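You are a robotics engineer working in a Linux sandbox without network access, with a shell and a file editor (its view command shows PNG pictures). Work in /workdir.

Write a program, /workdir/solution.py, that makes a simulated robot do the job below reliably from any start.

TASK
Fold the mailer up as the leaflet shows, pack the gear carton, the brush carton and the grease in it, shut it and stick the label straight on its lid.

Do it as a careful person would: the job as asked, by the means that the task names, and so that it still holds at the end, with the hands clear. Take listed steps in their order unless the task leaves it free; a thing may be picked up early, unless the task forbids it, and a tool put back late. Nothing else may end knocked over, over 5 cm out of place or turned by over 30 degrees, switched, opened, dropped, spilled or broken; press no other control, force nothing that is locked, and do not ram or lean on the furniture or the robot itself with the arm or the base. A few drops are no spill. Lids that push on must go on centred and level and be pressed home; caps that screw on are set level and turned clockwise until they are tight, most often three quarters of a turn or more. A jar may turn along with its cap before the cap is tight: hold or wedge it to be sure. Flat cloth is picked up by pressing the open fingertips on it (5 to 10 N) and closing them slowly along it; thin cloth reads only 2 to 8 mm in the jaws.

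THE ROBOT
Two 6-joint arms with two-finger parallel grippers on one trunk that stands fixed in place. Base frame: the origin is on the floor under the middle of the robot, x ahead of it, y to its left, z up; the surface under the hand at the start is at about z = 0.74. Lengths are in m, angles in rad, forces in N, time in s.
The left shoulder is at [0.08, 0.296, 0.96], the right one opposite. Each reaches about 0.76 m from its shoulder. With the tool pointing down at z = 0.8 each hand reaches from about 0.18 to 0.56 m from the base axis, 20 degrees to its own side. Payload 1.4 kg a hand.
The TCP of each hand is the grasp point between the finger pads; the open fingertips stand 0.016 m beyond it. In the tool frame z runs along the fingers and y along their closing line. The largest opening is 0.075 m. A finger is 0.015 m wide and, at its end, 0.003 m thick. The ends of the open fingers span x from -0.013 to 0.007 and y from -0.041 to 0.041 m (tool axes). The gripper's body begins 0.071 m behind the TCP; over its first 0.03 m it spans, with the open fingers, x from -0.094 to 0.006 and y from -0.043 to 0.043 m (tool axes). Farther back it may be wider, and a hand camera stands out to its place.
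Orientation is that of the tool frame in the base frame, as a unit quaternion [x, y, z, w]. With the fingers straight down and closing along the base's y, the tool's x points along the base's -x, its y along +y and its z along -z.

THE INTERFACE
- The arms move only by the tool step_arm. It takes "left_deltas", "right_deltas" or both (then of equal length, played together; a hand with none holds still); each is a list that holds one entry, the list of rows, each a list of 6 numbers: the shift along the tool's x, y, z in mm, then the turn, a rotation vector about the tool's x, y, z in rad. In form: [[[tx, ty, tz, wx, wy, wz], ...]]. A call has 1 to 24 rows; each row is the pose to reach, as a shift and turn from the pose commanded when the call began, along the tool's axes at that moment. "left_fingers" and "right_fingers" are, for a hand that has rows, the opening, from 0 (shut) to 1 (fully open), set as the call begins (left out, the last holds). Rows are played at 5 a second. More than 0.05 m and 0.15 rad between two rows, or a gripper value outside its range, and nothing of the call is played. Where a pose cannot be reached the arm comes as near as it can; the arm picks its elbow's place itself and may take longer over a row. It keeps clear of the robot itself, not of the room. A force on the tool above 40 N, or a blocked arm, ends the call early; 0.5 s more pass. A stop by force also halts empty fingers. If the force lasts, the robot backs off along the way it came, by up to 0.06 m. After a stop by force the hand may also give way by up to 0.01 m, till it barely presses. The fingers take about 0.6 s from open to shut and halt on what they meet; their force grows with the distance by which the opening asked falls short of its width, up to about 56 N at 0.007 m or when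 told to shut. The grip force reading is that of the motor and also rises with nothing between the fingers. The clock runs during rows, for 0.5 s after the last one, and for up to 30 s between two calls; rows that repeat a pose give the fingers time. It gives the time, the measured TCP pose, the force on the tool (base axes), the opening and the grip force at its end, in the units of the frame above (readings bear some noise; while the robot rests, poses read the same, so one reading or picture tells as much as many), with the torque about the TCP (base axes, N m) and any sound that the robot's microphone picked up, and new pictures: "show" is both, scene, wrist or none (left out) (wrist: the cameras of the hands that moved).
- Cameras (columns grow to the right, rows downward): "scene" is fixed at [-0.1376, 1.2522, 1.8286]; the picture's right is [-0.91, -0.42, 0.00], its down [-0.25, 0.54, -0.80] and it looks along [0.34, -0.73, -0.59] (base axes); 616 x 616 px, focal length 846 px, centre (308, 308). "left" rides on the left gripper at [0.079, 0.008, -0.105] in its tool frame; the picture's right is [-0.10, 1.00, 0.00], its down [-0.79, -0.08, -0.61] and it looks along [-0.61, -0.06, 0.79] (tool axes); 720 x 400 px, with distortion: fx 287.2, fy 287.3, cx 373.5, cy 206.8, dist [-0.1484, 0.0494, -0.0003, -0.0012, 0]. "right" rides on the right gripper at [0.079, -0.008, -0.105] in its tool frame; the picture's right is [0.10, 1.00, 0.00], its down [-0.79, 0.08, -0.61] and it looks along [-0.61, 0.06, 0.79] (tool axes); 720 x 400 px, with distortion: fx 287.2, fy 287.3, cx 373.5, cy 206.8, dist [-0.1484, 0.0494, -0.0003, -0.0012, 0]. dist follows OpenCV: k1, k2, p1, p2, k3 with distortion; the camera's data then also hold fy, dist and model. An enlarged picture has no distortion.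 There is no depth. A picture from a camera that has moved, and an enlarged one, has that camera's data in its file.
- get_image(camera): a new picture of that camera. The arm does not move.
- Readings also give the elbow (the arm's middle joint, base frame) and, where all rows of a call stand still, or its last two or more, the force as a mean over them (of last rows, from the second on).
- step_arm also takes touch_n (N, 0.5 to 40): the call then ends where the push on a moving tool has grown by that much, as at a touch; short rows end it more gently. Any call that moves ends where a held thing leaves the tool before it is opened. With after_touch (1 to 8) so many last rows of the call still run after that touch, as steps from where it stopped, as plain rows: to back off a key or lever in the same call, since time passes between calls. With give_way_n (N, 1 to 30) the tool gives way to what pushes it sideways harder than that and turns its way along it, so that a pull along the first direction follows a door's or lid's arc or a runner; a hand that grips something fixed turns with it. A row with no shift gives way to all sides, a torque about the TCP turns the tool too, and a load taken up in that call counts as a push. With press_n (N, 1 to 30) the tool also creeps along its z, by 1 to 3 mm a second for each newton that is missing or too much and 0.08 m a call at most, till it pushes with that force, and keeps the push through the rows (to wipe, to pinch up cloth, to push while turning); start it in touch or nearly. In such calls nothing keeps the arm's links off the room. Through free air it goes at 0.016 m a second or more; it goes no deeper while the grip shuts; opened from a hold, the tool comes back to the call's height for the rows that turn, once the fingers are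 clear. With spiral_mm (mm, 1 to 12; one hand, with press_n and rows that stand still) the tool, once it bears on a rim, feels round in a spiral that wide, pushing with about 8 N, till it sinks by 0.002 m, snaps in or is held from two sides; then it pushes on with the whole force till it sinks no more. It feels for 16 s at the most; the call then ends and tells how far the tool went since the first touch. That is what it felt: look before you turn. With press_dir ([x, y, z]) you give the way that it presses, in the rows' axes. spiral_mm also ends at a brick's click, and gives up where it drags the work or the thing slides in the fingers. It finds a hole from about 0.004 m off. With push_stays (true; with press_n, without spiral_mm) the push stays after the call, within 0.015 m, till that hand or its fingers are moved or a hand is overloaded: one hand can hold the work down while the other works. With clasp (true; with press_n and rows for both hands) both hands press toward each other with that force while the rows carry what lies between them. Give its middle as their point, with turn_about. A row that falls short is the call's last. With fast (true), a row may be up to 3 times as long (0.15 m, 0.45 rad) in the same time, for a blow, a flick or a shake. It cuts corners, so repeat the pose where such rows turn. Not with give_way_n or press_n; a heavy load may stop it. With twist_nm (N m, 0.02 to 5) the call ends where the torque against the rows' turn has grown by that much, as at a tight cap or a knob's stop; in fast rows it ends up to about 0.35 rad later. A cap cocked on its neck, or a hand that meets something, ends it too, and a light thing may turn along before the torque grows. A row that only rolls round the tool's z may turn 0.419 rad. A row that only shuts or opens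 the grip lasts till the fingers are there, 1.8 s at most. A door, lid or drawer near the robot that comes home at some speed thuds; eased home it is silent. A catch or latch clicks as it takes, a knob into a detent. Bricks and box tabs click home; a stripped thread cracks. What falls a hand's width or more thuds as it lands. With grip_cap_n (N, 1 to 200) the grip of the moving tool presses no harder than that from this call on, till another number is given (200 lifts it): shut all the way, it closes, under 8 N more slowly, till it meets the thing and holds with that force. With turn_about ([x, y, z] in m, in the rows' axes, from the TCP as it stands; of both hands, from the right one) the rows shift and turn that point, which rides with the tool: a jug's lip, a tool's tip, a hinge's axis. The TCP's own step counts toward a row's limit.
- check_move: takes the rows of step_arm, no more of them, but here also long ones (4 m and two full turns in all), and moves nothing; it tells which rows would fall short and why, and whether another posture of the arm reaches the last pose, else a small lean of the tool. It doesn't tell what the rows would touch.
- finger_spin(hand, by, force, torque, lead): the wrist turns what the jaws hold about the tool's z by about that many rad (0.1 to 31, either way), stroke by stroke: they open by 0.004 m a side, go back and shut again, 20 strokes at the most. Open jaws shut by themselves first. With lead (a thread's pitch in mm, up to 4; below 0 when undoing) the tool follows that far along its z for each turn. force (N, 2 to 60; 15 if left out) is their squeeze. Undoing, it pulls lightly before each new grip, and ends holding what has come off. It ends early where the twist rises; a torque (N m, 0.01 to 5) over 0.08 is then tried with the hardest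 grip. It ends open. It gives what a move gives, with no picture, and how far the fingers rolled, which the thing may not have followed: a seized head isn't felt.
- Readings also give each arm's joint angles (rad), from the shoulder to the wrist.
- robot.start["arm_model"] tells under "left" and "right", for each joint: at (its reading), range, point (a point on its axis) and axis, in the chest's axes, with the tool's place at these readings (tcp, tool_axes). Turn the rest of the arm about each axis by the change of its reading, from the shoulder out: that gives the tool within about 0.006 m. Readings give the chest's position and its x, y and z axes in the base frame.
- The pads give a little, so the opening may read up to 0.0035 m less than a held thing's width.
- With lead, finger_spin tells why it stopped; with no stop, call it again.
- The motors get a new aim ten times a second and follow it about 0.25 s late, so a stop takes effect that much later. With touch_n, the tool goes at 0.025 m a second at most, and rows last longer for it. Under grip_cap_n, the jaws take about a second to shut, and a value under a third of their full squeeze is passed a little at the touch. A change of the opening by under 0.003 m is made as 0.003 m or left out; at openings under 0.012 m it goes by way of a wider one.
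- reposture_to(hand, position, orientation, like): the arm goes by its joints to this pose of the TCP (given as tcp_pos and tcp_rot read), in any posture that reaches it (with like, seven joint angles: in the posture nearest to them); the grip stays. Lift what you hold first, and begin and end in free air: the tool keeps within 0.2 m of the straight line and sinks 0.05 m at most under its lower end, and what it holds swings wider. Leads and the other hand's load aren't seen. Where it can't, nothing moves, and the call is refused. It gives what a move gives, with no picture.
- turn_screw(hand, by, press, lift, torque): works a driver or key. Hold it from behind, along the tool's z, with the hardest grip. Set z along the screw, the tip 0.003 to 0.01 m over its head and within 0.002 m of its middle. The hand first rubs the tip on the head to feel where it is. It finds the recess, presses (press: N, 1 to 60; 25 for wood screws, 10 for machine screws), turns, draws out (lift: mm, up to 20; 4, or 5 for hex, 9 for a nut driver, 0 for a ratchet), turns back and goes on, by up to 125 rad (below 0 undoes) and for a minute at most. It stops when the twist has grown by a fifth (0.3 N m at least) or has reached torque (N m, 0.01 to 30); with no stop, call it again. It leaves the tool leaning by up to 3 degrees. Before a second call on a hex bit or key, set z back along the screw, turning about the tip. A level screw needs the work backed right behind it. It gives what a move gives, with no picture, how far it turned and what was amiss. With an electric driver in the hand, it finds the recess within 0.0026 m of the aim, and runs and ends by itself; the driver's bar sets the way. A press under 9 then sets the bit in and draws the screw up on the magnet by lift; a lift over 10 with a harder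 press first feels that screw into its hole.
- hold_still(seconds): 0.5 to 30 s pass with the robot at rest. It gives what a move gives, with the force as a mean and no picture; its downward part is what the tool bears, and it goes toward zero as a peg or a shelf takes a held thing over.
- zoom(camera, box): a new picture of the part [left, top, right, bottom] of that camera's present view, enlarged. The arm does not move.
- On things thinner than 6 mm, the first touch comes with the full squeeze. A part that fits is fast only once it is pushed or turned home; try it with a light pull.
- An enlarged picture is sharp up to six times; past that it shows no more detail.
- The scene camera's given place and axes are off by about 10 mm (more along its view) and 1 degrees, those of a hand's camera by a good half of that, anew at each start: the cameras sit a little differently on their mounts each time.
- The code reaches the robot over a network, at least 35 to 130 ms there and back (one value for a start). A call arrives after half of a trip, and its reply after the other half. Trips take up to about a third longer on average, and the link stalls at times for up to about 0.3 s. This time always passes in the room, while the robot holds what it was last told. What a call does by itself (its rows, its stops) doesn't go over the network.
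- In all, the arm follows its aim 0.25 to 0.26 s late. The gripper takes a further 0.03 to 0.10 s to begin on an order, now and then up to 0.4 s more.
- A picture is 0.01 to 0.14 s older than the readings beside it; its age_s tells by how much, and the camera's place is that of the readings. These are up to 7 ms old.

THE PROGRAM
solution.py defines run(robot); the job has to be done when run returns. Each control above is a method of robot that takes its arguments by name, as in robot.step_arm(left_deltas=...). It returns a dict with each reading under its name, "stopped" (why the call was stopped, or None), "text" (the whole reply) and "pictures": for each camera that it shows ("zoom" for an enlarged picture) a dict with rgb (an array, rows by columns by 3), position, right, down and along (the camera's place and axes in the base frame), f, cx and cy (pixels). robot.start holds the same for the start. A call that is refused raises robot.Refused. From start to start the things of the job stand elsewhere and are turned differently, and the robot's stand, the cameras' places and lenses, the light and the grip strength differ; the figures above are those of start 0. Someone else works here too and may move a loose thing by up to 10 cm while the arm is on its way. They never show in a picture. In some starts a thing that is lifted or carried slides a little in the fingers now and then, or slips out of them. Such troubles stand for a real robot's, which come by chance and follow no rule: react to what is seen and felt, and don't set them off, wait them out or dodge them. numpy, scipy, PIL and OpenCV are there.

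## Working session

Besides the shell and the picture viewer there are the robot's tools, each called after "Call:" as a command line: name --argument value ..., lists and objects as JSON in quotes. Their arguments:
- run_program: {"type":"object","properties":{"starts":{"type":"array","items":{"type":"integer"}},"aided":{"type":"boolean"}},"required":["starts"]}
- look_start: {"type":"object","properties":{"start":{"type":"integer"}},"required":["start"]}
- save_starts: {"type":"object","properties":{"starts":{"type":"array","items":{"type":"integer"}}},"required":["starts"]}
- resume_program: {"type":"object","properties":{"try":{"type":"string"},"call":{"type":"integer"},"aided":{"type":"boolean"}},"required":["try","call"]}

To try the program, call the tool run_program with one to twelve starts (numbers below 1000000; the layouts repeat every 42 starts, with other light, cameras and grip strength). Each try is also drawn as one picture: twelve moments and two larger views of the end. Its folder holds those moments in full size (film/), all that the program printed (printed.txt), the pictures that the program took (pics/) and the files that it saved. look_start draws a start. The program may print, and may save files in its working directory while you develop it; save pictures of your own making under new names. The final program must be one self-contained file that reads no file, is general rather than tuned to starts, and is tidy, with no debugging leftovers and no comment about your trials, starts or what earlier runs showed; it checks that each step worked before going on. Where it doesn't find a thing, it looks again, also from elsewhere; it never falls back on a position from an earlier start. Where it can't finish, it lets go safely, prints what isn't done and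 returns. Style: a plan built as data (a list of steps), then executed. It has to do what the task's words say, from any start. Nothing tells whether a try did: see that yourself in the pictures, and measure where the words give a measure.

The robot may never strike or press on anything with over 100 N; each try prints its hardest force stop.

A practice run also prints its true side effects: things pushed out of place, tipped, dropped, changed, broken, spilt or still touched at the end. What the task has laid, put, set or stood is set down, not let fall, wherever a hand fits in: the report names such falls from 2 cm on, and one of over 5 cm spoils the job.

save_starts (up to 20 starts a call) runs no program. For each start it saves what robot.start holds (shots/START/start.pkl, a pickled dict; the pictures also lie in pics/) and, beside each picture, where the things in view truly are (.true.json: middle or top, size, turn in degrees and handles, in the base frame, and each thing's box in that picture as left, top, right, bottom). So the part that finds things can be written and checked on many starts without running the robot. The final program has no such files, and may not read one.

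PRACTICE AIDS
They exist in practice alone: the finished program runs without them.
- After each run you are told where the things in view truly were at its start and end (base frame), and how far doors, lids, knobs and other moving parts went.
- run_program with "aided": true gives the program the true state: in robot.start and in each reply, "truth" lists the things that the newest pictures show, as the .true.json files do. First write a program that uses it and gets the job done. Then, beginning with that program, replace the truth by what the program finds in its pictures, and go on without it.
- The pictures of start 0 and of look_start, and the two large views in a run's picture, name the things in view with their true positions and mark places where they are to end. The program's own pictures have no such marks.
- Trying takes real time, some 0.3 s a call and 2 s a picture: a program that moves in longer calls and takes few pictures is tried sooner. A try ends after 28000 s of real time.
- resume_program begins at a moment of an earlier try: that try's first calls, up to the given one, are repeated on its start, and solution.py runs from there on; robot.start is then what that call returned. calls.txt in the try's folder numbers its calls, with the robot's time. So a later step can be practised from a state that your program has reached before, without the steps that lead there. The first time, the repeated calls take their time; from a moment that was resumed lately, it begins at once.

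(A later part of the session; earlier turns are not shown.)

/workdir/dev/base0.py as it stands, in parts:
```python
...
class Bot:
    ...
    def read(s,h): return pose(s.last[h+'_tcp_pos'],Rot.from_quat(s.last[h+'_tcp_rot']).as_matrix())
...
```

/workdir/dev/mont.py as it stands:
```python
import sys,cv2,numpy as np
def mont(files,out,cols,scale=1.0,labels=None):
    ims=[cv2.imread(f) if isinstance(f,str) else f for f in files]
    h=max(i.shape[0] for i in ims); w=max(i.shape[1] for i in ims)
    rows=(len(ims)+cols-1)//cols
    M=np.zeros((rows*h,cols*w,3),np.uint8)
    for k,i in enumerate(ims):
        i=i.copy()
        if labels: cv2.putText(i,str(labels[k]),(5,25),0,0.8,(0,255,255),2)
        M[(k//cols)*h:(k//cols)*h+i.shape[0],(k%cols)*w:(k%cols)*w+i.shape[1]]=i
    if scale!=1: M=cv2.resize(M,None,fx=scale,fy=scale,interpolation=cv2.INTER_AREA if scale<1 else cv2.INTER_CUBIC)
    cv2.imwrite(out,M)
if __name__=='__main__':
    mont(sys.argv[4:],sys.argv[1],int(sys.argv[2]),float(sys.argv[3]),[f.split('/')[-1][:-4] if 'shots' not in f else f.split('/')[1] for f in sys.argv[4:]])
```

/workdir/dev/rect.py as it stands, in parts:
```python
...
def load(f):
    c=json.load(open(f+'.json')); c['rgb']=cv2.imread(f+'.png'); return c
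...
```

```bash
cd /workdir; mkdir -p src; cat > src/a_math.py <<'E'
import time

import cv2
import numpy as np
from scipy.spatial.transform import Rotation

MM = 1e-3
HANDS = ("left", "right")
UP = np.array([0.0, 0.0, 1.0])


# ---------------------------------------------------------------- poses

def turn(vector):
    """Rotation matrix of a rotation vector."""
    return cv2.Rodrigues(np.asarray(vector, float))[0]


def rotvec(matrix):
    return Rotation.from_matrix(matrix).as_rotvec()


def pose(position=(0, 0, 0), rotation=None):
    out = np.eye(4)
    out[:3, 3] = position
    if rotation is not None:
        out[:3, :3] = rotation
    return out


def inverse(frame):
    return pose(-frame[:3, :3].T @ frame[:3, 3], frame[:3, :3].T)


def apply(frame, points):
    return np.asarray(points, float) @ frame[:3, :3].T + frame[:3, 3]


def nudge(six):
    """Pose made of a shift and a rotation vector."""
    return pose(six[:3], turn(six[3:]))


def twist(frame):
    return np.r_[frame[:3, 3], rotvec(frame[:3, :3])]


def hinge(point, axis, angle):
    rotation = turn(np.asarray(axis, float) * angle)
    return pose(point - rotation @ point, rotation)


def blend(a, b, share):
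    step = rotvec(a[:3, :3].T @ b[:3, :3])
    return pose(a[:3, 3] + share * (b[:3, 3] - a[:3, 3]), a[:3, :3] @ turn(step * share))


def unit(vector):
    vector = np.asarray(vector, float)
    return vector / np.linalg.norm(vector, axis=-1, keepdims=True)


def flat_pose(x, y, yaw, z=0.0):
    return pose([x, y, z], turn(UP * yaw))


def heading(frame):
    return np.arctan2(frame[1, 0], frame[0, 0])


def wrap(angle, period=2 * np.pi):
    return (angle + period / 2) % period - period / 2


class Chain:
    """Kinematics of one arm in the base frame."""

    def __init__(self, model, chest):
        self.used = [k for k, axis in enumerate(model["axis"]) if np.any(axis)]
        self.axis = unit(np.array(model["axis"])[self.used] @ chest[:3, :3].T)
        self.point = apply(chest, np.array(model["point"])[self.used])
        self.at = np.array(model["at"])[self.used]
        self.low, self.high = np.array(model["range"])[self.used].T
        u, _, vt = np.linalg.svd(np.array(model["tool_axes"]).T)
        self.tool = chest @ pose(model["tcp"], u @ vt)

    def forward(self, q):
        """Tool pose, and a point on and the direction of each joint's axis."""
        frame, points, axes = np.eye(4), [], []
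        for point, axis, angle in zip(self.point, self.axis, q - self.at):
            points.append(apply(frame, point))
            axes.append(frame[:3, :3] @ axis)
            frame = frame @ hinge(point, axis, angle)
        return frame @ self.tool, np.array(points), np.array(axes)

    def solve(self, target, q):
        """Joint angles near q for a tool pose, and their distance from the joints' ends."""
        q = np.array(q, float)
        for _ in range(40):
            tool, points, axes = self.forward(q)
            error = np.r_[target[:3, 3] - tool[:3, 3], 0.2 * rotvec(target[:3, :3] @ tool[:3, :3].T)]
            if np.linalg.norm(error) < 2e-5:
                return q, min((q - self.low).min(), (self.high - q).min())
            jacobian = np.vstack([np.cross(axes, tool[:3, 3] - points).T, 0.2 * axes.T])
            step = np.linalg.solve(jacobian.T @ jacobian + 1e-5 * np.eye(6), jacobian.T @ error)
            q += step * min(1.0, 0.4 / np.abs(step).max())
        return q, -1.0
E
cat > src/b_card.py <<'E'


# ---------------------------------------------------------------- the mailer's cutting pattern
# Box frame: x to the box's right, y from its front to its back, z up, origin in the middle of the floor panel.

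CARD = 2.8 * MM
HALF_LENGTH, HALF_DEPTH, WALL = 93.2, 56.5, 58.0


def _mirror(points, sx=1, sy=1):
    points = [(sx * x, sy * y) for x, y in points]
    return points if sx * sy > 0 else points[::-1]


def _symmetric(right_half):
    return right_half + _mirror(right_half, sx=-1)


def _pattern():
    """name: (parent, point on the crease, crease axis, outline), in mm, outlines anticlockwise."""
    notch = [(9.3 * np.sin(a), -113.9 + 9.3 * np.cos(a)) for a in np.linspace(0.15, np.pi / 2, 5)]
    ear = [(90, 59.4), (136.8, 59.4), (141, 63.6), (141, 96.4), (116.6, 110.3), (90, 112)]
    outer = [(93.2, -56.5), (97.5, -57.5), (151.3, -57.5), (151.3, 57.5), (97.5, 57.5), (93.2, 56.5)]
    top = [(151.3, -53.5), (158.1, -53.2), (158.1, 53.2), (151.3, 53.5)]
    tabs = [(212.3, -50.5), (212.3, -40.2), (215.2, -38.5), (215.2, -20.5), (212.3, -18.6)]
    inner = [(158.1, -53.2)] + tabs + _mirror(tabs, sy=-1) + [(158.1, 53.2)]
    wing = [(82.2, 117.1), (89.2, 118.2), (97.9, 122), (106.3, 128.4), (114.5, 137.8), (122.6, 149.2),
            (130.5, 163.1), (130.5, 199.9), (82.2, 217.3)]
    tuck = [(77.2, 224.2), (77.2, 253.2), (75.8, 261.9), (70.8, 269.4), (63.7, 274.1), (54.5, 275.5)]
    panels = {
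        "floor": (None, None, None, _symmetric([(93.2, -56.5), (93.2, 56.5)])),
        "front": ("floor", (0, -56.5), (-1, 0), _symmetric(notch + [(90, -113.9), (90, -56.5)])),
        "back": ("floor", (0, 56.5), (1, 0), _symmetric([(90, 56.5), (90, 114.5)])),
        "lid": ("back", (0, 114.5), (1, 0), _symmetric([(82.2, 114.5), (82.2, 224.2)])),
        "tuck": ("lid", (0, 224.2), (1, 0), _symmetric(tuck)),
    }
    for s, side in ((1, "right"), (-1, "left")):
        axis = (0, -s)
        panels[side + " front ear"] = ("front", (90 * s, 0), axis, _mirror(ear, s, -1))
        panels[side + " back ear"] = ("back", (90 * s, 0), axis, _mirror(ear, s))
        panels[side + " outer"] = ("floor", (93.2 * s, 0), axis, _mirror(outer, s))
        panels[side + " top"] = (side + " outer", (151.3 * s, 0), axis, _mirror(top, s))
        panels[side + " inner"] = (side + " top", (158.1 * s, 0), axis, _mirror(inner, s))
        panels[side + " wing"] = ("lid", (82.2 * s, 0), axis, _mirror(wing, s))
    return panels


PANELS = _pattern()
CREASES = [name for name in PANELS if name != "floor"]
SLOTS = [_mirror([(83.8, 17.8), (88.3, 17.8), (88.3, 41.3), (83.8, 41.3)], sx, sy)
         for sx in (1, -1) for sy in (1, -1)]


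def panel_frames(angles):
    """For crease angles in degrees: each panel's map from the flat pattern to the box frame."""
    frames = {"floor": np.eye(4)}
    for name in CREASES:
        parent, point, axis, _ = PANELS[name]
        fold = hinge(np.r_[point, 0] * MM, np.r_[axis, 0], np.radians(angles.get(name, 0.0)))
        frames[name] = frames[parent] @ fold
    return frames


def _inside(outline, points):
    """Which of these 2-D points lie within the polygon."""
    a = np.asarray(outline, float)
    b = np.roll(a, -1, 0)
    x, y = points[:, :1], points[:, 1:2]
    rise = np.where(b[:, 1] == a[:, 1], 1e-9, b[:, 1] - a[:, 1])
    crossing = ((a[:, 1] > y) != (b[:, 1] > y)) & (x < a[:, 0] + (y - a[:, 1]) * (b[:, 0] - a[:, 0]) / rise)
    return crossing.sum(1) % 2 == 1


def _edge_samples(outline, spacing):
    """Points along a polygon and their outward normals."""
    a = np.asarray(outline, float)
    points, normals = [], []
    for p, q in zip(a, np.roll(a, -1, 0)):
        count = int(np.linalg.norm(q - p) / spacing)
        for k in range(count):
            points.append(p + (q - p) * (k + 0.5) / count)
            normals.append(unit([q[1] - p[1], p[0] - q[0]]))
    return np.reshape(points, (-1, 2)), np.reshape(normals, (-1, 2))


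def _blank_rim(spacing=4.0):
    """The flat blank's free edges, slots included, on its upper face."""
    points, normals = [], []
    for *_, outline in PANELS.values():
        p, n = _edge_samples(outline, spacing)
        free = ~np.any([_inside(other[3], p + gap * n) for other in PANELS.values() for gap in (1, 4, 7)], 0)
        points.append(p[free])
        normals.append(n[free])
    for slot in SLOTS:
        p, n = _edge_samples(slot, spacing)
        points.append(p)
        normals.append(-n)
    points, normals = np.vstack(points), np.vstack(normals)
    return np.c_[points * MM, np.full(len(points), CARD / 2)], np.c_[normals, np.zeros(len(points))]


RIM_POINTS, RIM_NORMALS = _blank_rim()
E
cat > dev/vis0.py <<'E'


class View:
    """One picture with its lens; frame is the camera's pose (x right, y down, z along)."""

    def __init__(self, picture):
        self.rgb = np.asarray(picture["rgb"])
        self.f = np.array([picture["f"], picture.get("fy", picture["f"])], float)
        self.centre = np.array([picture["cx"], picture["cy"]], float) - 0.5
        self.dist = np.asarray(picture.get("dist", np.zeros(5)), float)
        u, _, vt = np.linalg.svd(np.array([picture["right"], picture["down"], picture["along"]]).T)
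        self.frame = pose(picture["position"], u @ vt)
        self.smooth = cv2.GaussianBlur(self.rgb.astype(np.float32), (0, 0), 0.6)

    def pixels(self, local):
        """Pixels of points given in the camera's axes; nan where the lens can't see them."""
        xy = local[..., :2] / np.maximum(local[..., 2:], 1e-3)
        x, y = xy[..., 0], xy[..., 1]
        r2 = x * x + y * y
        k1, k2, p1, p2, k3 = self.dist
        gain = 1 + r2 * (k1 + r2 * (k2 + r2 * k3))
        bent = np.stack([x * gain + 2 * p1 * x * y + p2 * (r2 + 2 * x * x),
                         y * gain + 2 * p2 * x * y + p1 * (r2 + 2 * y * y)], -1)
        return np.where((local[..., 2:] > 0.02) & (r2[..., None] < 4), bent * self.f + self.centre, np.nan)

    def project(self, points, frame=None):
        return self.pixels(apply(inverse(self.frame if frame is None else frame), points))

    def rays(self, pixels):
        """Directions of these pixels in the camera's axes."""
        lens = np.array([[self.f[0], 0, self.centre[0]], [0, self.f[1], self.centre[1]], [0, 0, 1]])
        stop = (cv2.TERM_CRITERIA_COUNT, 30, 0)
        xy = cv2.undistortPointsIter(np.reshape(pixels, (-1, 1, 2)).astype(float), lens, self.dist, None, None, stop)
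        return np.c_[xy.reshape(-1, 2), np.ones(len(xy))]

    def holds(self, pixels, margin=2):
        rows, columns = self.rgb.shape[:2]
        u, v = np.nan_to_num(pixels[..., 0], nan=-99), np.nan_to_num(pixels[..., 1], nan=-99)
        return (u > margin) & (u < columns - 1 - margin) & (v > margin) & (v < rows - 1 - margin)

    def colours(self, pixels):
        """Colours at a 2-D array of pixels."""
        grid = np.nan_to_num(pixels, nan=-99).astype(np.float32)
        return cv2.remap(self.smooth, grid[..., 0], grid[..., 1], cv2.INTER_LINEAR)


def is_card(rgb):
    r, g, b = np.moveaxis(rgb, -1, 0)
    return (r > 1.03 * g) & (r < 1.6 * g) & (g > 1.08 * b) & (r > 1.22 * b) & (r < 2.6 * b) & (r > 45)


def is_bench(rgb):
    r, g, b = np.moveaxis(rgb, -1, 0)
    return (g > 1.12 * r) & (g > 0.98 * b)


def find_rim(view, frame, reach):
    """Matches of the flat blank's rim for a camera pose in the box frame: points, image normals, found pixels."""
    at = view.project(RIM_POINTS, frame)
    tangent = view.project(RIM_POINTS + np.cross(UP, RIM_NORMALS) * MM, frame) - at
    seen = view.holds(at, 4) & np.isfinite(tangent).all(1)
    if seen.sum() < 10:
        return np.zeros((0, 3)), np.zeros((0, 2)), np.zeros((0, 2))
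    at, tangent = at[seen], unit(tangent[seen])
    normal = np.c_[-tangent[:, 1], tangent[:, 0]]
    steps = np.arange(-reach - 3, reach + 3.01, 0.5)
    strip = view.colours(at[:, None] + steps[None, :, None] * normal[:, None])
    red = strip[..., 0]
    drop = np.zeros_like(red)
    drop[:, 1:-1] = red[:, :-2] - red[:, 2:]
    card, bench = is_card(strip), is_bench(strip)
    fits = np.zeros_like(card)
    fits[:, 6:-6] = card[:, 2:-10] & (bench[:, 10:-2] | bench[:, 12:] | bench[:, 8:-4])
    score = drop * fits * (1 - 0.5 * np.abs(steps) / (reach + 3))
    best = score.argmax(1).clip(1, len(steps) - 2)
    k = np.arange(len(at))
    before, peak, after = drop[k, best - 1], drop[k, best], drop[k, best + 1]
    good = (score[k, best] > 5) & (peak >= before) & (peak >= after)
    offset = steps[best] + 0.25 * (before - after) / np.minimum(before - 2 * peak + after, -1e-3)
    return RIM_POINTS[seen][good], normal[good], (at + offset[:, None] * normal)[good]


def fit_camera(view, frame, reaches=(25, 15, 8, 4, 2, 2)):
    info = None
    for reach in reaches:
        points, normal, found = find_rim(view, frame, reach)
        if len(points) < 20:
            return frame, None, 0, 9
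        for _ in range(4):
            res = lambda six: ((view.project(points, frame @ nudge(six)) - found) * normal).sum(1)
            r = res(np.zeros(6))
            J = np.stack([(res(e * 1e-5) - r) / 1e-5 for e in np.eye(6)], 1)
            w = 1 / (1 + (r / max(reach / 4, 0.4)) ** 2)
            info = (J.T * w) @ J / 0.3 ** 2
            frame = frame @ nudge(-np.linalg.solve(info + np.diag([1e4] * 3 + [1e3] * 3) * reach ** 2, (J.T * w) @ r / 0.3 ** 2))
    return frame, info, len(points), np.sqrt(np.mean(np.minimum(r, 1) ** 2))
E
cat > dev/lib0.py <<'E'
import json,pickle,os,glob
for f in ['src/a_math.py','src/b_card.py','dev/vis0.py']: exec(open('/workdir/'+f).read())
np.set_printoptions(precision=2,suppress=True,linewidth=200)
def true_things(s):
    th={}
    for c in ['scene','left','right']:
        for t in json.load(open(f'/workdir/shots/{s%42}/pics/000_{c}.true.json'))['things']: th[t['name']]=t
    return th
NAMES={'mailer front wall':'front','mailer back wall':'back','mailer lid':'lid','mailer tuck flap':'tuck'}
for s_ in('left','right'):
    for a_,b_ in(('front ear',)*2,('back ear',)*2,('outer wall','outer'),('wall top','top'),('inner wall','inner'),('lid wing','wing')): NAMES[f'mailer {s_} {a_}']=f'{s_} {b_}'
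PIV={'front':(0,-56.5),'back':(0,56.5),'lid':(0,114.5),'tuck':(0,224.2)}
for g_,s_ in((1,'right'),(-1,'left')):
    for n_,p_ in {'front ear':(90,-86.2),'back ear':(90,86.15),'outer':(93.2,0),'top':(151.3,0),'inner':(158.1,0),'wing':(82.2,167.7)}.items(): PIV[s_+' '+n_]=(g_*p_[0],p_[1])
def true_box(th):
    A=[(0,0)];B=[th['mailer']['centre'][:2]]
    for n,t in th.items():
        if n in NAMES: A.append(PIV[NAMES[n]]);B.append(t['pivot'][:2])
    A=np.array(A)*MM;B=np.array(B); a=A-A.mean(0);b=B-B.mean(0)
    yaw=np.arctan2((a[:,0]*b[:,1]-a[:,1]*b[:,0]).sum(),(a*b).sum())
    T=flat_pose(0,0,yaw,0.7414); T[:2,3]=B.mean(0)-T[:2,:2]@A.mean(0); return T
def draw_rim(view,frame,S=2):
    im=cv2.resize(view.rgb[...,::-1],None,fx=S,fy=S,interpolation=cv2.INTER_CUBIC)
    for p in view.project(RIM_POINTS,frame):
        if np.isfinite(p).all() and abs(p).max()<3000: cv2.circle(im,tuple(np.round(((p+.5)*S-.5)*16).astype(int)),12,(255,0,255),-1,cv2.LINE_AA,4)
    return im
E
cat > dev/t1.py <<'E'
exec(open('/workdir/dev/lib0.py').read())
from mont import mont
ims=[]
for s in [0,3,4,7,13,41,42,84,126]:
    st=pickle.load(open(f'shots/{s}/start.pkl','rb')); B=true_box(true_things(s))
    for h in ('left','right','scene'):
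        v=View(st['pictures'][h]); F0=inverse(B)@v.frame
        F,info,n,rms=fit_camera(v,F0)
        if info is None: continue
        W=B@F
        print(s,h,n,round(rms,2),'dp',(W[:3,3]-v.frame[:3,3])*1e3,'dr',np.degrees(rotvec(W[:3,:3]@v.frame[:3,:3].T)),'sd',np.sqrt(np.diag(np.linalg.inv(info)))*[1e3,1e3,1e3,57,57,57])
        if h=='right' and len(ims)<2: ims.append(draw_rim(v,F))
mont(ims,'v/m1.png',1)
E
python3 dev/t1.py
```

```text
0 left 206 0.27 dp [-12.02  -6.23   1.9 ] dr [-0.8  -0.66  3.28] sd [0.29 0.23 0.32 0.03 0.04 0.02]
0 right 249 0.28 dp [ 5.14  1.34 -2.79] dr [-2.95  0.36  1.25] sd [0.27 0.27 0.09 0.04 0.04 0.02]
0 scene 255 0.27 dp [ -9.43 -18.8   -2.11] dr [ 0.67  0.39 -0.03] sd [1.27 1.38 0.93 0.04 0.04 0.02]
3 left 189 0.24 dp [ 19.09 -14.6   -5.09] dr [-1.75  2.08  2.3 ] sd [0.42 0.47 0.42 0.04 0.05 0.03]
3 right 196 0.32 dp [-10.62   4.43  -4.38] dr [ 3.18 -1.25 -4.82] sd [0.27 0.27 0.11 0.04 0.04 0.02]
3 scene 258 0.29 dp [  1.55 -10.63  -9.61] dr [ 0.17 -0.02 -0.82] sd [1.01 1.1  0.33 0.06 0.05 0.03]
4 left 190 0.21 dp [-4.38 -5.88  1.  ] dr [ 2.89 -0.85  2.  ] sd [0.46 0.44 0.34 0.04 0.04 0.04]
4 right 209 0.24 dp [ 5.76 -3.94 -5.91] dr [-0.88  0.46  0.98] sd [0.64 0.31 0.22 0.04 0.07 0.02]
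4 scene 271 0.23 dp [-5.13  7.34 -2.29] dr [-1.17 -0.53  0.19] sd [0.59 0.7  0.33 0.04 0.03 0.02]
7 left 184 0.2 dp [-0.95 -2.53 -7.08] dr [-2.16 -0.46  2.96] sd [0.39 0.45 0.38 0.04 0.04 0.03]
7 right 261 0.24 dp [ 5.09 -4.5  -0.88] dr [-0.83  2.58 -1.02] sd [0.25 0.29 0.11 0.04 0.03 0.02]
7 scene 297 0.22 dp [ -0.33  -8.71 -10.65] dr [-0.56  0.62  0.34] sd [0.68 0.56 0.43 0.03 0.04 0.02]
13 left 235 0.18 dp [ 8.37  3.84 -6.68] dr [0.55 0.62 1.19] sd [0.15 0.3  0.2  0.03 0.03 0.02]
13 right 216 0.24 dp [-7.5   3.14 -4.55] dr [-0.05 -2.37  1.75] sd [0.23 0.23 0.1  0.03 0.03 0.03]
13 scene 241 0.3 dp [ -4.34 -10.24  -7.48] dr [-0.14  0.3   1.22] sd [0.62 0.44 0.26 0.03 0.04 0.01]
41 left 256 0.33 dp [ -3.86  -4.89 -12.83] dr [ 0.35 -3.81  0.41] sd [0.22 0.25 0.19 0.03 0.03 0.02]
41 right 171 0.2 dp [  0.32   2.63 -12.45] dr [ 0.86 -2.43 -0.97] sd [0.32 0.36 0.36 0.04 0.03 0.03]
41 scene 271 0.23 dp [-4.49  3.37  2.9 ] dr [-0.92  0.1   0.23] sd [0.88 1.05 0.37 0.05 0.05 0.03]
42 left 247 0.31 dp [ 0.73 -5.49 -6.2 ] dr [-0.59 -1.82  4.54] sd [0.3  0.24 0.28 0.03 0.04 0.02]
42 right 144 0.2 dp [8.23 5.77 2.28] dr [-0.05  2.91  0.45] sd [0.33 0.34 0.39 0.05 0.05 0.03]
42 scene 249 0.28 dp [-11.23   4.72   6.33] dr [-0.36 -0.23  0.21] sd [0.54 0.67 0.38 0.04 0.03 0.02]
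84 left 229 0.29 dp [ 0.17 -8.89 -8.77] dr [-1.43 -1.53  4.16] sd [0.29 0.24 0.23 0.03 0.04 0.02]
84 right 265 0.28 dp [ 1.95  2.31 -7.46] dr [-2.81  0.06  0.39] sd [0.3  0.25 0.1  0.03 0.04 0.02]
84 scene 277 0.33 dp [-1.85 -4.4  -2.28] dr [0.25 0.31 0.04] sd [0.46 0.52 0.34 0.03 0.03 0.02]
126 left 156 0.2 dp [ -2.53  -9.82 -10.25] dr [-0.6  -2.12  3.48] sd [0.65 0.6  0.67 0.05 0.04 0.05]
126 right 241 0.22 dp [ 7.94 -0.59 -1.03] dr [-2.89  0.72  0.22] sd [0.41 0.33 0.13 0.04 0.05 0.02]
126 scene 225 0.19 dp [ 2.52  9.7  -5.38] dr [ 0.21  1.08 -0.97] sd [1.53 1.47 1.03 0.05 0.05 0.04]
```

View /workdir/v/m1.png

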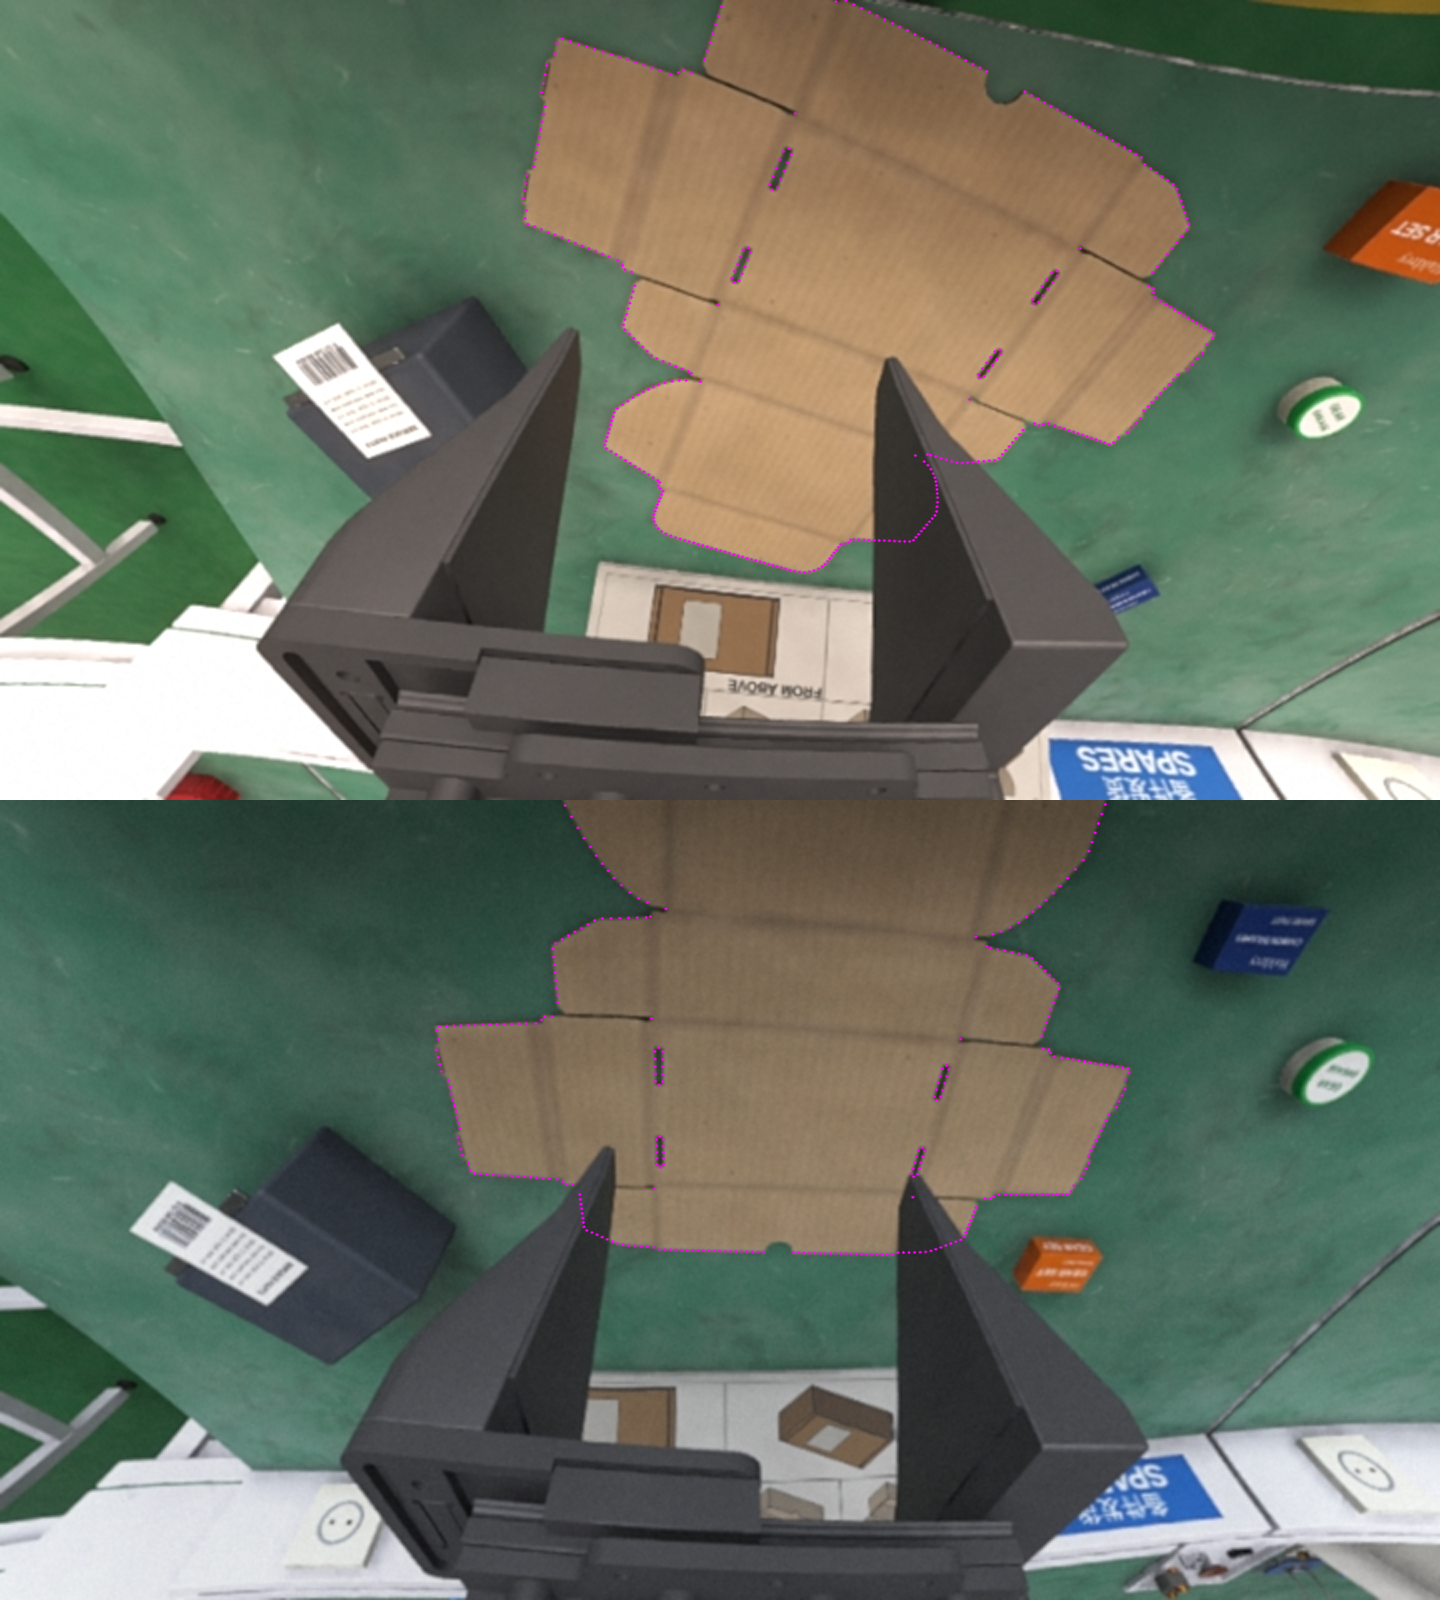

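```bash
cd /workdir; cat > dev/bot1.py <<'E'

import pickle
DOWN=np.diag([-1.,1,-1])
def down(yaw=0,pitch=0,roll=0):
    return turn([0,0,np.radians(yaw)])@DOWN@turn([0,np.radians(pitch),0])@turn([np.radians(roll),0,0])
class Bot:
    def __init__(s,robot):
        s.r=robot; s.last=robot.start; s.log=[]
        ch=pose(robot.start['chest position'],np.array(robot.start['chest axes']).T)
        s.chain={h:Chain(robot.start['arm_model'][h],ch) for h in HANDS}
        s.cmd={h:s.read(h) for h in HANDS}
    def q(s,h): return np.array(s.last[h+'_joint angles'])[s.chain[h].used]
    def read(s,h): return pose(s.last[h+'_tcp_pos'],Rotation.from_quat(s.last[h+'_tcp_rot']).as_matrix())
    def rows(s,h,t):
        d=inverse(s.cmd[h])@t
        return max(1,int(np.ceil(np.linalg.norm(d[:3,3])/0.04)),int(np.ceil(np.linalg.norm(rotvec(d[:3,:3]))/0.14)))
    def ok(s,h,t):
        q=s.q(h); n=s.rows(h,t)
        if n>22: return False
        for k in range(1,n+1):
            q,m=s.chain[h].solve(blend(s.cmd[h],t,k/n),q)
            if m<0.08: return False
        return True
    def move(s,left=None,right=None,lf=None,rf=None,show='none',**kw):
        tg={h:t for h,t in(('left',left),('right',right)) if t is not None}
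        n=max(s.rows(h,t) for h,t in tg.items())
        a={}
        for h,t in tg.items():
            d=twist(inverse(s.cmd[h])@t)*[1e3,1e3,1e3,1,1,1]
            a[h+'_deltas']=[[(d*k/n).tolist() for k in list(range(1,n+1))+[n,n]]]
            s.cmd[h]=t
        if lf is not None:a['left_fingers']=lf
        if rf is not None:a['right_fingers']=rf
        if show!='none':a['show']=show
        s.last=s.r.step_arm(**a,**kw); s.log.append((dict(s.cmd),s.last))
        if s.last['stopped'] or 'reach' in s.last['text']:
            print('!!',s.last['text']); s.cmd={h:s.read(h) for h in HANDS}
        return s.last
E
cat src/a_math.py dev/bot1.py - > solution.py <<'E'
def run(robot):
    b=Bot(robot); rng=np.random.default_rng(1); t0=time.time()
    c=np.array([t for t in robot.start['truth'] if t['name']=='mailer'][0]['centre'])
    park={'left':pose([0.25,0.42,0.98],down(0)),'right':pose([0.25,-0.42,0.98],down(0))}
    b.move(**park)
    for h,sg in (('right',1),('left',-1)):
        n=0
        while n<36:
            R=down(sg*rng.uniform(-30,120),rng.uniform(-45,25),rng.uniform(-35,35))
            p=np.r_[c[:2]+rng.uniform(-1,1,2)*[0.13,0.2],rng.uniform(0.81,0.93)]
            if p[1]*sg>0.1 or p[0]<0.27: continue
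            T=pose(p,R); cam=apply(T,[0.079,0,-0.105]); al=R@[-0.5,0,0.86]
            if al[2]>-0.5 or cam[2]<0.84: continue
            hit=cam+al*(0.74-cam[2])/al[2]
            if np.linalg.norm(hit[:2]-c[:2]-[0.04,0])>0.13 or not b.ok(h,T): continue
            b.move(**{h:T},**{h[0]+'f':[0,0.5,1][n%3] if n<9 else 0},show='wrist'); n+=1
            if n%4==0:
                T2=T@nudge(rng.normal(size=6)*[.008,.008,.008,.05,.05,.05])
                if b.ok(h,T2): b.move(**{h:T2}); b.move(**{h:T},show='wrist'); n+=1
        T=pose(b.cmd[h][:3,3]*[1,1,0]+[0,0,0.95],down(0)); b.move(**{h:T}); b.move(**{h:park[h]})
    pickle.dump((robot.start,b.log),open('log.pkl','wb')); print(time.time()-t0)
E
```

```text
(no output)
```

Call:
run_program --starts '[41,10,25]' --aided true

```text
start 41: the program ran to its end; ended at 204 s after 96 calls; force stops 0; side effects: none; picture: runs/008_start41/film.png
truly, at the start (base frame, m): mailer middle [0.397, 0.023, 0.741], turned -95.0 degrees; gear carton middle [0.446, 0.314, 0.75], turned -104.0 degrees; mailer inside top [0.401, 0.022, 0.743], turned -95.0 degrees; brush carton middle [0.348, 0.311, 0.749], turned 49.0 degrees; grease middle [0.66, 0.24, 0.75], turned -56.0 degrees; label middle [0.436, -0.42, 0.815], turned -50.0 degrees; mailer left front ear middle [0.323, 0.144, 0.741], turned to -0.0 degrees (shut 90.0, open 0.0); mailer left inner wall middle [0.412, 0.209, 0.741], turned to 0.0 degrees (shut 90.0, open 0.0); mailer left wall top middle [0.41, 0.177, 0.741], turned to 0.0 degrees (shut 90.0, open 0.0); mailer left outer wall middle [0.407, 0.145, 0.741], turned to -0.0 degrees (shut 90.0, open 0.0); label feeder middle [0.469, -0.393, 0.777], turned -50.0 degrees; mailer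 left back ear middle [0.49, 0.13, 0.741], turned to 0.0 degrees (shut 90.0, open 0.0); mailer front wall middle [0.312, 0.03, 0.741], turned to 0.0 degrees (shut 90.0, open 0.0); mailer back wall middle [0.483, 0.016, 0.741], turned to -0.0 degrees (shut 90.0, open 0.0); mailer left lid wing middle [0.575, 0.112, 0.741], turned to 0.0 degrees (shut 90.0, open 0.0); mailer right inner wall middle [0.382, -0.163, 0.741], turned to 0.0 degrees (shut 90.0, open 0.0)
truly, at the end (base frame, m): mailer middle [0.397, 0.023, 0.741], turned -95.0 degrees; gear carton middle [0.446, 0.314, 0.75], turned -104.0 degrees; mailer inside top [0.401, 0.022, 0.743], turned -95.0 degrees; brush carton middle [0.348, 0.311, 0.749], turned 49.0 degrees; grease middle [0.66, 0.24, 0.75], turned -56.0 degrees; label middle [0.436, -0.42, 0.815], turned -50.0 degrees; label feeder middle [0.469, -0.393, 0.777], turned -50.0 degrees; mailer left inner wall middle [0.412, 0.209, 0.741], turned to 0.0 degrees (shut 90.0, open 0.0); mailer right inner wall middle [0.382, -0.163, 0.741], turned to 0.0 degrees (shut 90.0, open 0.0); mailer left front ear middle [0.323, 0.144, 0.741], turned to -0.0 degrees (shut 90.0, open 0.0); mailer left wall top middle [0.41, 0.177, 0.741], turned to 0.0 degrees (shut 90.0, open 0.0); mailer right wall top middle [0.385, -0.132, 0.741], turned to 0.0 degrees (shut 90.0, open 0.0); mailer left outer wall middle [0.407, 0.145, 0.741], turned to -0.0 degrees (shut 90.0, open 0.0); mailer right front ear middle [0.304, -0.085, 0.741], turned to -0.0 degrees (shut 90.0, open 0.0); mailer right outer wall middle [0.387, -0.099, 0.741], turned to -0.0 degrees (shut 90.0, open 0.0)
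truly, parts that move: mailer left front ear turns from 90 (shut) to 0 (open) degrees: -0 at the start, -0 to -0 on the way, -0 at the end; mailer left inner wall turns from 90 (shut) to 0 (open) degrees: 0 at the start, 0 to 0 on the way, 0 at the end; mailer left wall top turns from 90 (shut) to 0 (open) degrees: 0 at the start, 0 to 0 on the way, 0 at the end; mailer left outer wall turns from 90 (shut) to 0 (open) degrees: -0 at the start, -0 to -0 on the way, -0 at the end; mailer left back ear turns from 90 (shut) to 0 (open) degrees: 0 at the start, 0 to 0 on the way, 0 at the end; mailer front wall turns from 90 (shut) to 0 (open) degrees: 0 at the start, 0 to 0 on the way, 0 at the end; mailer back wall turns from 90 (shut) to 0 (open) degrees: -0 at the start, -0 to -0 on the way, -0 at the end; mailer left lid wing turns from 90 (shut) to 0 (open) degrees: 0 at the start, 0 to 0 on the way, 0 at the end
280.39124035835266

start 10: the program ran to its end; ended at 198 s after 95 calls; force stops 0; side effects: none; picture: runs/008_start10/film.png
truly, at the start (base frame, m): mailer middle [0.421, 0.023, 0.741], turned -83.0 degrees; gear carton middle [0.543, 0.34, 0.75], turned 31.0 degrees; mailer inside top [0.425, 0.023, 0.743], turned -83.0 degrees; brush carton middle [0.395, 0.428, 0.749], turned 164.0 degrees; grease middle [0.582, 0.444, 0.75], turned -130.0 degrees; label middle [0.605, -0.299, 0.815], turned -108.0 degrees; mailer front wall middle [0.337, 0.012, 0.741], turned to 0.0 degrees (shut 90.0, open 0.0); mailer right front ear middle [0.352, -0.102, 0.741], turned to -0.0 degrees (shut 90.0, open 0.0); mailer left front ear middle [0.323, 0.126, 0.741], turned to -0.0 degrees (shut 90.0, open 0.0); mailer right outer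 wall middle [0.437, -0.099, 0.741], turned to -0.0 degrees (shut 90.0, open 0.0); mailer right wall top middle [0.441, -0.131, 0.741], turned to 0.0 degrees (shut 90.0, open 0.0); mailer right inner wall middle [0.445, -0.162, 0.741], turned to 0.0 degrees (shut 90.0, open 0.0); mailer left outer wall middle [0.406, 0.144, 0.741], turned to -0.0 degrees (shut 90.0, open 0.0); mailer left wall top middle [0.401, 0.176, 0.741], turned to 0.0 degrees (shut 90.0, open 0.0); mailer back wall middle [0.506, 0.034, 0.741], turned to -0.0 degrees (shut 90.0, open 0.0); mailer right back ear middle [0.519, -0.081, 0.741], turned to 0.0 degrees (shut 90.0, open 0.0)
truly, at the end (base frame, m): mailer middle [0.421, 0.023, 0.741], turned -83.0 degrees; gear carton middle [0.543, 0.34, 0.75], turned 31.0 degrees; mailer inside top [0.425, 0.023, 0.743], turned -83.0 degrees; brush carton middle [0.395, 0.428, 0.749], turned 164.0 degrees; grease middle [0.582, 0.444, 0.75], turned -130.0 degrees; label middle [0.605, -0.299, 0.815], turned -108.0 degrees; mailer left inner wall middle [0.397, 0.208, 0.741], turned to 0.0 degrees (shut 90.0, open 0.0); mailer left wall top middle [0.401, 0.176, 0.741], turned to 0.0 degrees (shut 90.0, open 0.0); mailer left front ear middle [0.323, 0.126, 0.741], turned to -0.0 degrees (shut 90.0, open 0.0); mailer left outer wall middle [0.406, 0.144, 0.741], turned to -0.0 degrees (shut 90.0, open 0.0); mailer right inner wall middle [0.445, -0.162, 0.741], turned to 0.0 degrees (shut 90.0, open 0.0); mailer right front ear middle [0.352, -0.102, 0.741], turned to -0.0 degrees (shut 90.0, open 0.0); mailer right wall top middle [0.441, -0.131, 0.741], turned to 0.0 degrees (shut 90.0, open 0.0); mailer left back ear middle [0.49, 0.147, 0.741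], turned to 0.0 degrees (shut 90.0, open 0.0); mailer right outer wall middle [0.437, -0.099, 0.741], turned to -0.0 degrees (shut 90.0, open 0.0)
truly, parts that move: mailer front wall turns from 90 (shut) to 0 (open) degrees: 0 at the start, 0 to 0 on the way, 0 at the end; mailer right front ear turns from 90 (shut) to 0 (open) degrees: -0 at the start, -0 to -0 on the way, -0 at the end; mailer left front ear turns from 90 (shut) to 0 (open) degrees: -0 at the start, -0 to -0 on the way, -0 at the end; mailer right outer wall turns from 90 (shut) to 0 (open) degrees: -0 at the start, -0 to -0 on the way, -0 at the end; mailer right wall top turns from 90 (shut) to 0 (open) degrees: 0 at the start, 0 to 0 on the way, 0 at the end; mailer right inner wall turns from 90 (shut) to 0 (open) degrees: 0 at the start, 0 to 0 on the way, 0 at the end; mailer left outer wall turns from 90 (shut) to 0 (open) degrees: -0 at the start, -0 to -0 on the way, -0 at the end; mailer left wall top turns from 90 (shut) to 0 (open) degrees: 0 at the start, 0 to 0 on the way, 0 at the end
!! t: 102.5
left_tcp_pos: [0.2504, 0.4216, 0.9798]
left_tcp_rot: [0.001, 1.0, 0.003, 0.0]
left_force: [0.2, 0.0, -0.2]
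left_torque: [0.0, -0.04, -0.02]
left_gripper_width: 0.075
left_gripper_force: 0.0
left_joint angles: [-0.475, -0.033, 0.0, 1.859, 1.314, 1.574, -0.476]
left_elbow: [0.0701, 0.3051, 1.224]
right_tcp_pos: [0.49, -0.1308, 0.9218]
right_tcp_rot: [-0.167, 0.985, -0.019, 0.039]
right_force: [10.0, 4.4, 2.4]
right_torque: [-0.02, 0.11, 0.01]
right_gripper_width: 0.0
right_gripper_force: 44.3
right_joint angles: [0.389, 1.044, 0.0, 0.478, 1.553, 1.625, 0.052]
right_elbow: [0.29, -0.2061, 1.093]
right hand out of reach, approached as far as the arm can: row 13 (row 13: joint 4 at its end (1 is at the shoulder); short by 0.004 m and 0.07 rad)
right joints allow a turn about the tool's z of: [1.92, -2.094]
chest position: [-0.0, 0.0001, 0.9601]
chest axes: [[1.0, 0.0, 0.0], [0.0, 1.0, 0.0], [0.0, 0.0, 1.0]]
!! t: 195.0
left_tcp_pos: [0.4611, 0.0509, 0.9137]
left_tcp_rot: [0.047, 0.993, 0.063, 0.085]
left_force: [-5.0, 3.7, -2.0]
left_torque: [-0.14, -0.26, -0.01]
left_gripper_width: 0.0
left_gripper_force: 44.3
left_joint angles: [0.581, 1.023, 0.0, 0.548, 1.485, 1.766, 0.48]
left_elbow: [0.2648, 0.1648, 1.097]
left hand out of reach, approached as far as the arm can: row 2 (row 2: joint 4 at its end (1 is at the shoulder); short by 0.019 m and 0.105 rad)
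right_tcp_pos: [0.2507, -0.42, 0.9784]
right_tcp_rot: [0.003, 1.0, 0.005, 0.012]
right_force: [0.0, -0.7, 0.3]
right_torque: [-0.02, 0.02, -0.02]
right_gripper_width: 0.0
right_gripper_force: 44.4
right_joint angles: [-0.487, -0.047, 0.0, 1.874, 1.299, 1.55, -0.48]
right_elbow: [0.0668, -0.3031, 1.224]
left joints allow a turn about the tool's z of: [0.175, -1.571]
chest position: [-0.0, 0.0001, 0.9601]
chest axes: [[1.0, 0.0, 0.0], [0.0, 1.0, 0.0], [0.0, 0.0, 1.0]]
274.25858449935913

start 25: the program ran to its end; ended at 192 s after 97 calls; force stops 0; side effects: none; picture: runs/008_start25/film.png
truly, at the start (base frame, m): mailer middle [0.378, 0.029, 0.741], turned -98.0 degrees; gear carton middle [0.332, 0.429, 0.75], turned 99.0 degrees; mailer inside top [0.382, 0.028, 0.743], turned -98.0 degrees; brush carton middle [0.478, 0.304, 0.749], turned 145.0 degrees; grease middle [0.57, 0.261, 0.75], turned 3.0 degrees; label middle [0.486, -0.283, 0.815], turned -114.0 degrees; label feeder middle [0.525, -0.3, 0.777], turned -114.0 degrees; mailer right inner wall middle [0.351, -0.156, 0.741], turned to 0.0 degrees (shut 90.0, open 0.0); mailer right wall top middle [0.356, -0.124, 0.741], turned to 0.0 degrees (shut 90.0, open 0.0); mailer right outer wall middle [0.361, -0.092, 0.741], turned to -0.0 degrees (shut 90.0, open 0.0); mailer right front ear middle [0.278, -0.072, 0.741], turned to -0.0 degrees (shut 90.0, open 0.0); mailer right back ear middle [0.445, -0.097, 0.741], turned to 0.0 degrees (shut 90.0, open 0.0); mailer left inner wall middle [0.405, 0.214, 0.741], turned to 0.0 degrees (shut 90.0, open 0.0); mailer right lid wing middle [0.532, -0.098, 0.741], turned to 0.0 degrees (shut 90.0, open 0.0)
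truly, at the end (base frame, m): mailer middle [0.378, 0.029, 0.741], turned -98.0 degrees; gear carton middle [0.332, 0.429, 0.75], turned 99.0 degrees; mailer inside top [0.382, 0.028, 0.743], turned -98.0 degrees; brush carton middle [0.478, 0.304, 0.749], turned 145.0 degrees; grease middle [0.57, 0.261, 0.75], turned 3.0 degrees; label middle [0.486, -0.283, 0.815], turned -114.0 degrees; mailer left inner wall middle [0.405, 0.214, 0.741], turned to 0.0 degrees (shut 90.0, open 0.0); mailer left front ear middle [0.312, 0.155, 0.741], turned to -0.0 degrees (shut 90.0, open 0.0); label feeder middle [0.525, -0.3, 0.777], turned -114.0 degrees; mailer left wall top middle [0.401, 0.182, 0.741], turned to 0.0 degrees (shut 90.0, open 0.0); mailer right inner wall middle [0.351, -0.156, 0.741], turned to 0.0 degrees (shut 90.0, open 0.0); mailer left outer wall middle [0.396, 0.15, 0.741], turned to -0.0 degrees (shut 90.0, open 0.0); mailer right wall top middle [0.356, -0.124, 0.741], turned to 0.0 degrees (shut 90.0, open 0.0); mailer right outer wall middle [0.361, -0.092, 0.741], turned to -0.0 degrees (shut 90.0, open 0.0); mailer right front ear middle [0.278, -0.072, 0.741], turned to -0.0 degrees (shut 90.0, open 0.0); mailer left back ear middle [0.478, 0.13, 0.741], turned to 0.0 degrees (shut 90.0, open 0.0)
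truly, parts that move: mailer right inner wall turns from 90 (shut) to 0 (open) degrees: 0 at the start, 0 to 0 on the way, 0 at the end; mailer right wall top turns from 90 (shut) to 0 (open) degrees: 0 at the start, 0 to 0 on the way, 0 at the end; mailer right outer wall turns from 90 (shut) to 0 (open) degrees: -0 at the start, -0 to -0 on the way, -0 at the end; mailer right front ear turns from 90 (shut) to 0 (open) degrees: -0 at the start, -0 to -0 on the way, -0 at the end; mailer right back ear turns from 90 (shut) to 0 (open) degrees: 0 at the start, 0 to 0 on the way, 0 at the end; mailer left inner wall turns from 90 (shut) to 0 (open) degrees: 0 at the start, 0 to 0 on the way, 0 at the end; mailer right lid wing turns from 90 (shut) to 0 (open) degrees: 0 at the start, 0 to 0 on the way, 0 at the end; mailer left front ear turns from 90 (shut) to 0 (open) degrees: -0 at the start, -0 to -0 on the way, -0 at the end
!! t: 91.0
left_tcp_pos: [0.2498, 0.4206, 0.9814]
left_tcp_rot: [0.0, 1.0, 0.0, 0.002]
left_force: [0.5, 0.1, 0.6]
left_torque: [0.0, -0.04, 0.01]
left_gripper_width: 0.0751
left_gripper_force: 0.1
left_joint angles: [-0.478, -0.037, 0.0, 1.857, 1.319, 1.569, -0.476]
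left_elbow: [0.0689, 0.3049, 1.2242]
right_tcp_pos: [0.3328, 0.0612, 0.9507]
right_tcp_rot: [0.036, 0.999, 0.029, -0.005]
right_force: [-2.6, -2.7, 0.6]
right_torque: [-0.02, -0.03, -0.05]
right_gripper_width: 0.0
right_gripper_force: 41.7
right_joint angles: [0.831, 0.887, 0.0, 0.672, 1.546, 1.525, 0.902]
right_elbow: [0.211, -0.1339, 1.127]
right hand out of reach, approached as far as the arm can: row 5 (row 5: joint 4 at its end (1 is at the shoulder); short by 0.003 m and 0.087 rad)
right joints allow a turn about the tool's z of: [1.047, 0.0]
chest position: [-0.0, -0.0001, 0.96]
chest axes: [[1.0, 0.0, 0.0], [0.0, 1.0, 0.0], [0.0, 0.0, 1.0]]
!! t: 188.8
left_tcp_pos: [0.414, 0.0394, 0.9419]
left_tcp_rot: [-0.001, 1.0, -0.01, 0.015]
left_force: [-9.8, 5.6, -4.4]
left_torque: [-0.11, -0.2, -0.04]
left_gripper_width: 0.0
left_gripper_force: 41.0
left_joint angles: [0.579, 0.859, 0.0, 0.749, 1.497, 1.569, 0.581]
left_elbow: [0.2439, 0.18, 1.132]
left hand out of reach, approached as far as the arm can: row 4 (row 4: joint 4 at its end (1 is at the shoulder); short by 0.004 m and 0.017 rad)
right_tcp_pos: [0.2497, -0.4223, 0.978]
right_tcp_rot: [-0.001, 1.0, 0.0, 0.001]
right_force: [0.7, 0.2, 0.0]
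right_torque: [0.03, -0.02, 0.02]
right_gripper_width: 0.0
right_gripper_force: 41.5
right_joint angles: [-0.482, -0.033, 0.0, 1.866, 1.307, 1.571, -0.483]
right_elbow: [0.07, -0.305, 1.2239]
left joints allow a turn about the tool's z of: [0.0, -1.396]
chest position: [-0.0, -0.0001, 0.96]
chest axes: [[1.0, 0.0, 0.0], [0.0, 1.0, 0.0], [0.0, 0.0, 1.0]]
269.5330183506012
```

```bash
cd /workdir; ls runs
```

```text
004_start14
005_start33
006_start7
007_start7
008_start10
008_start25
008_start41
```

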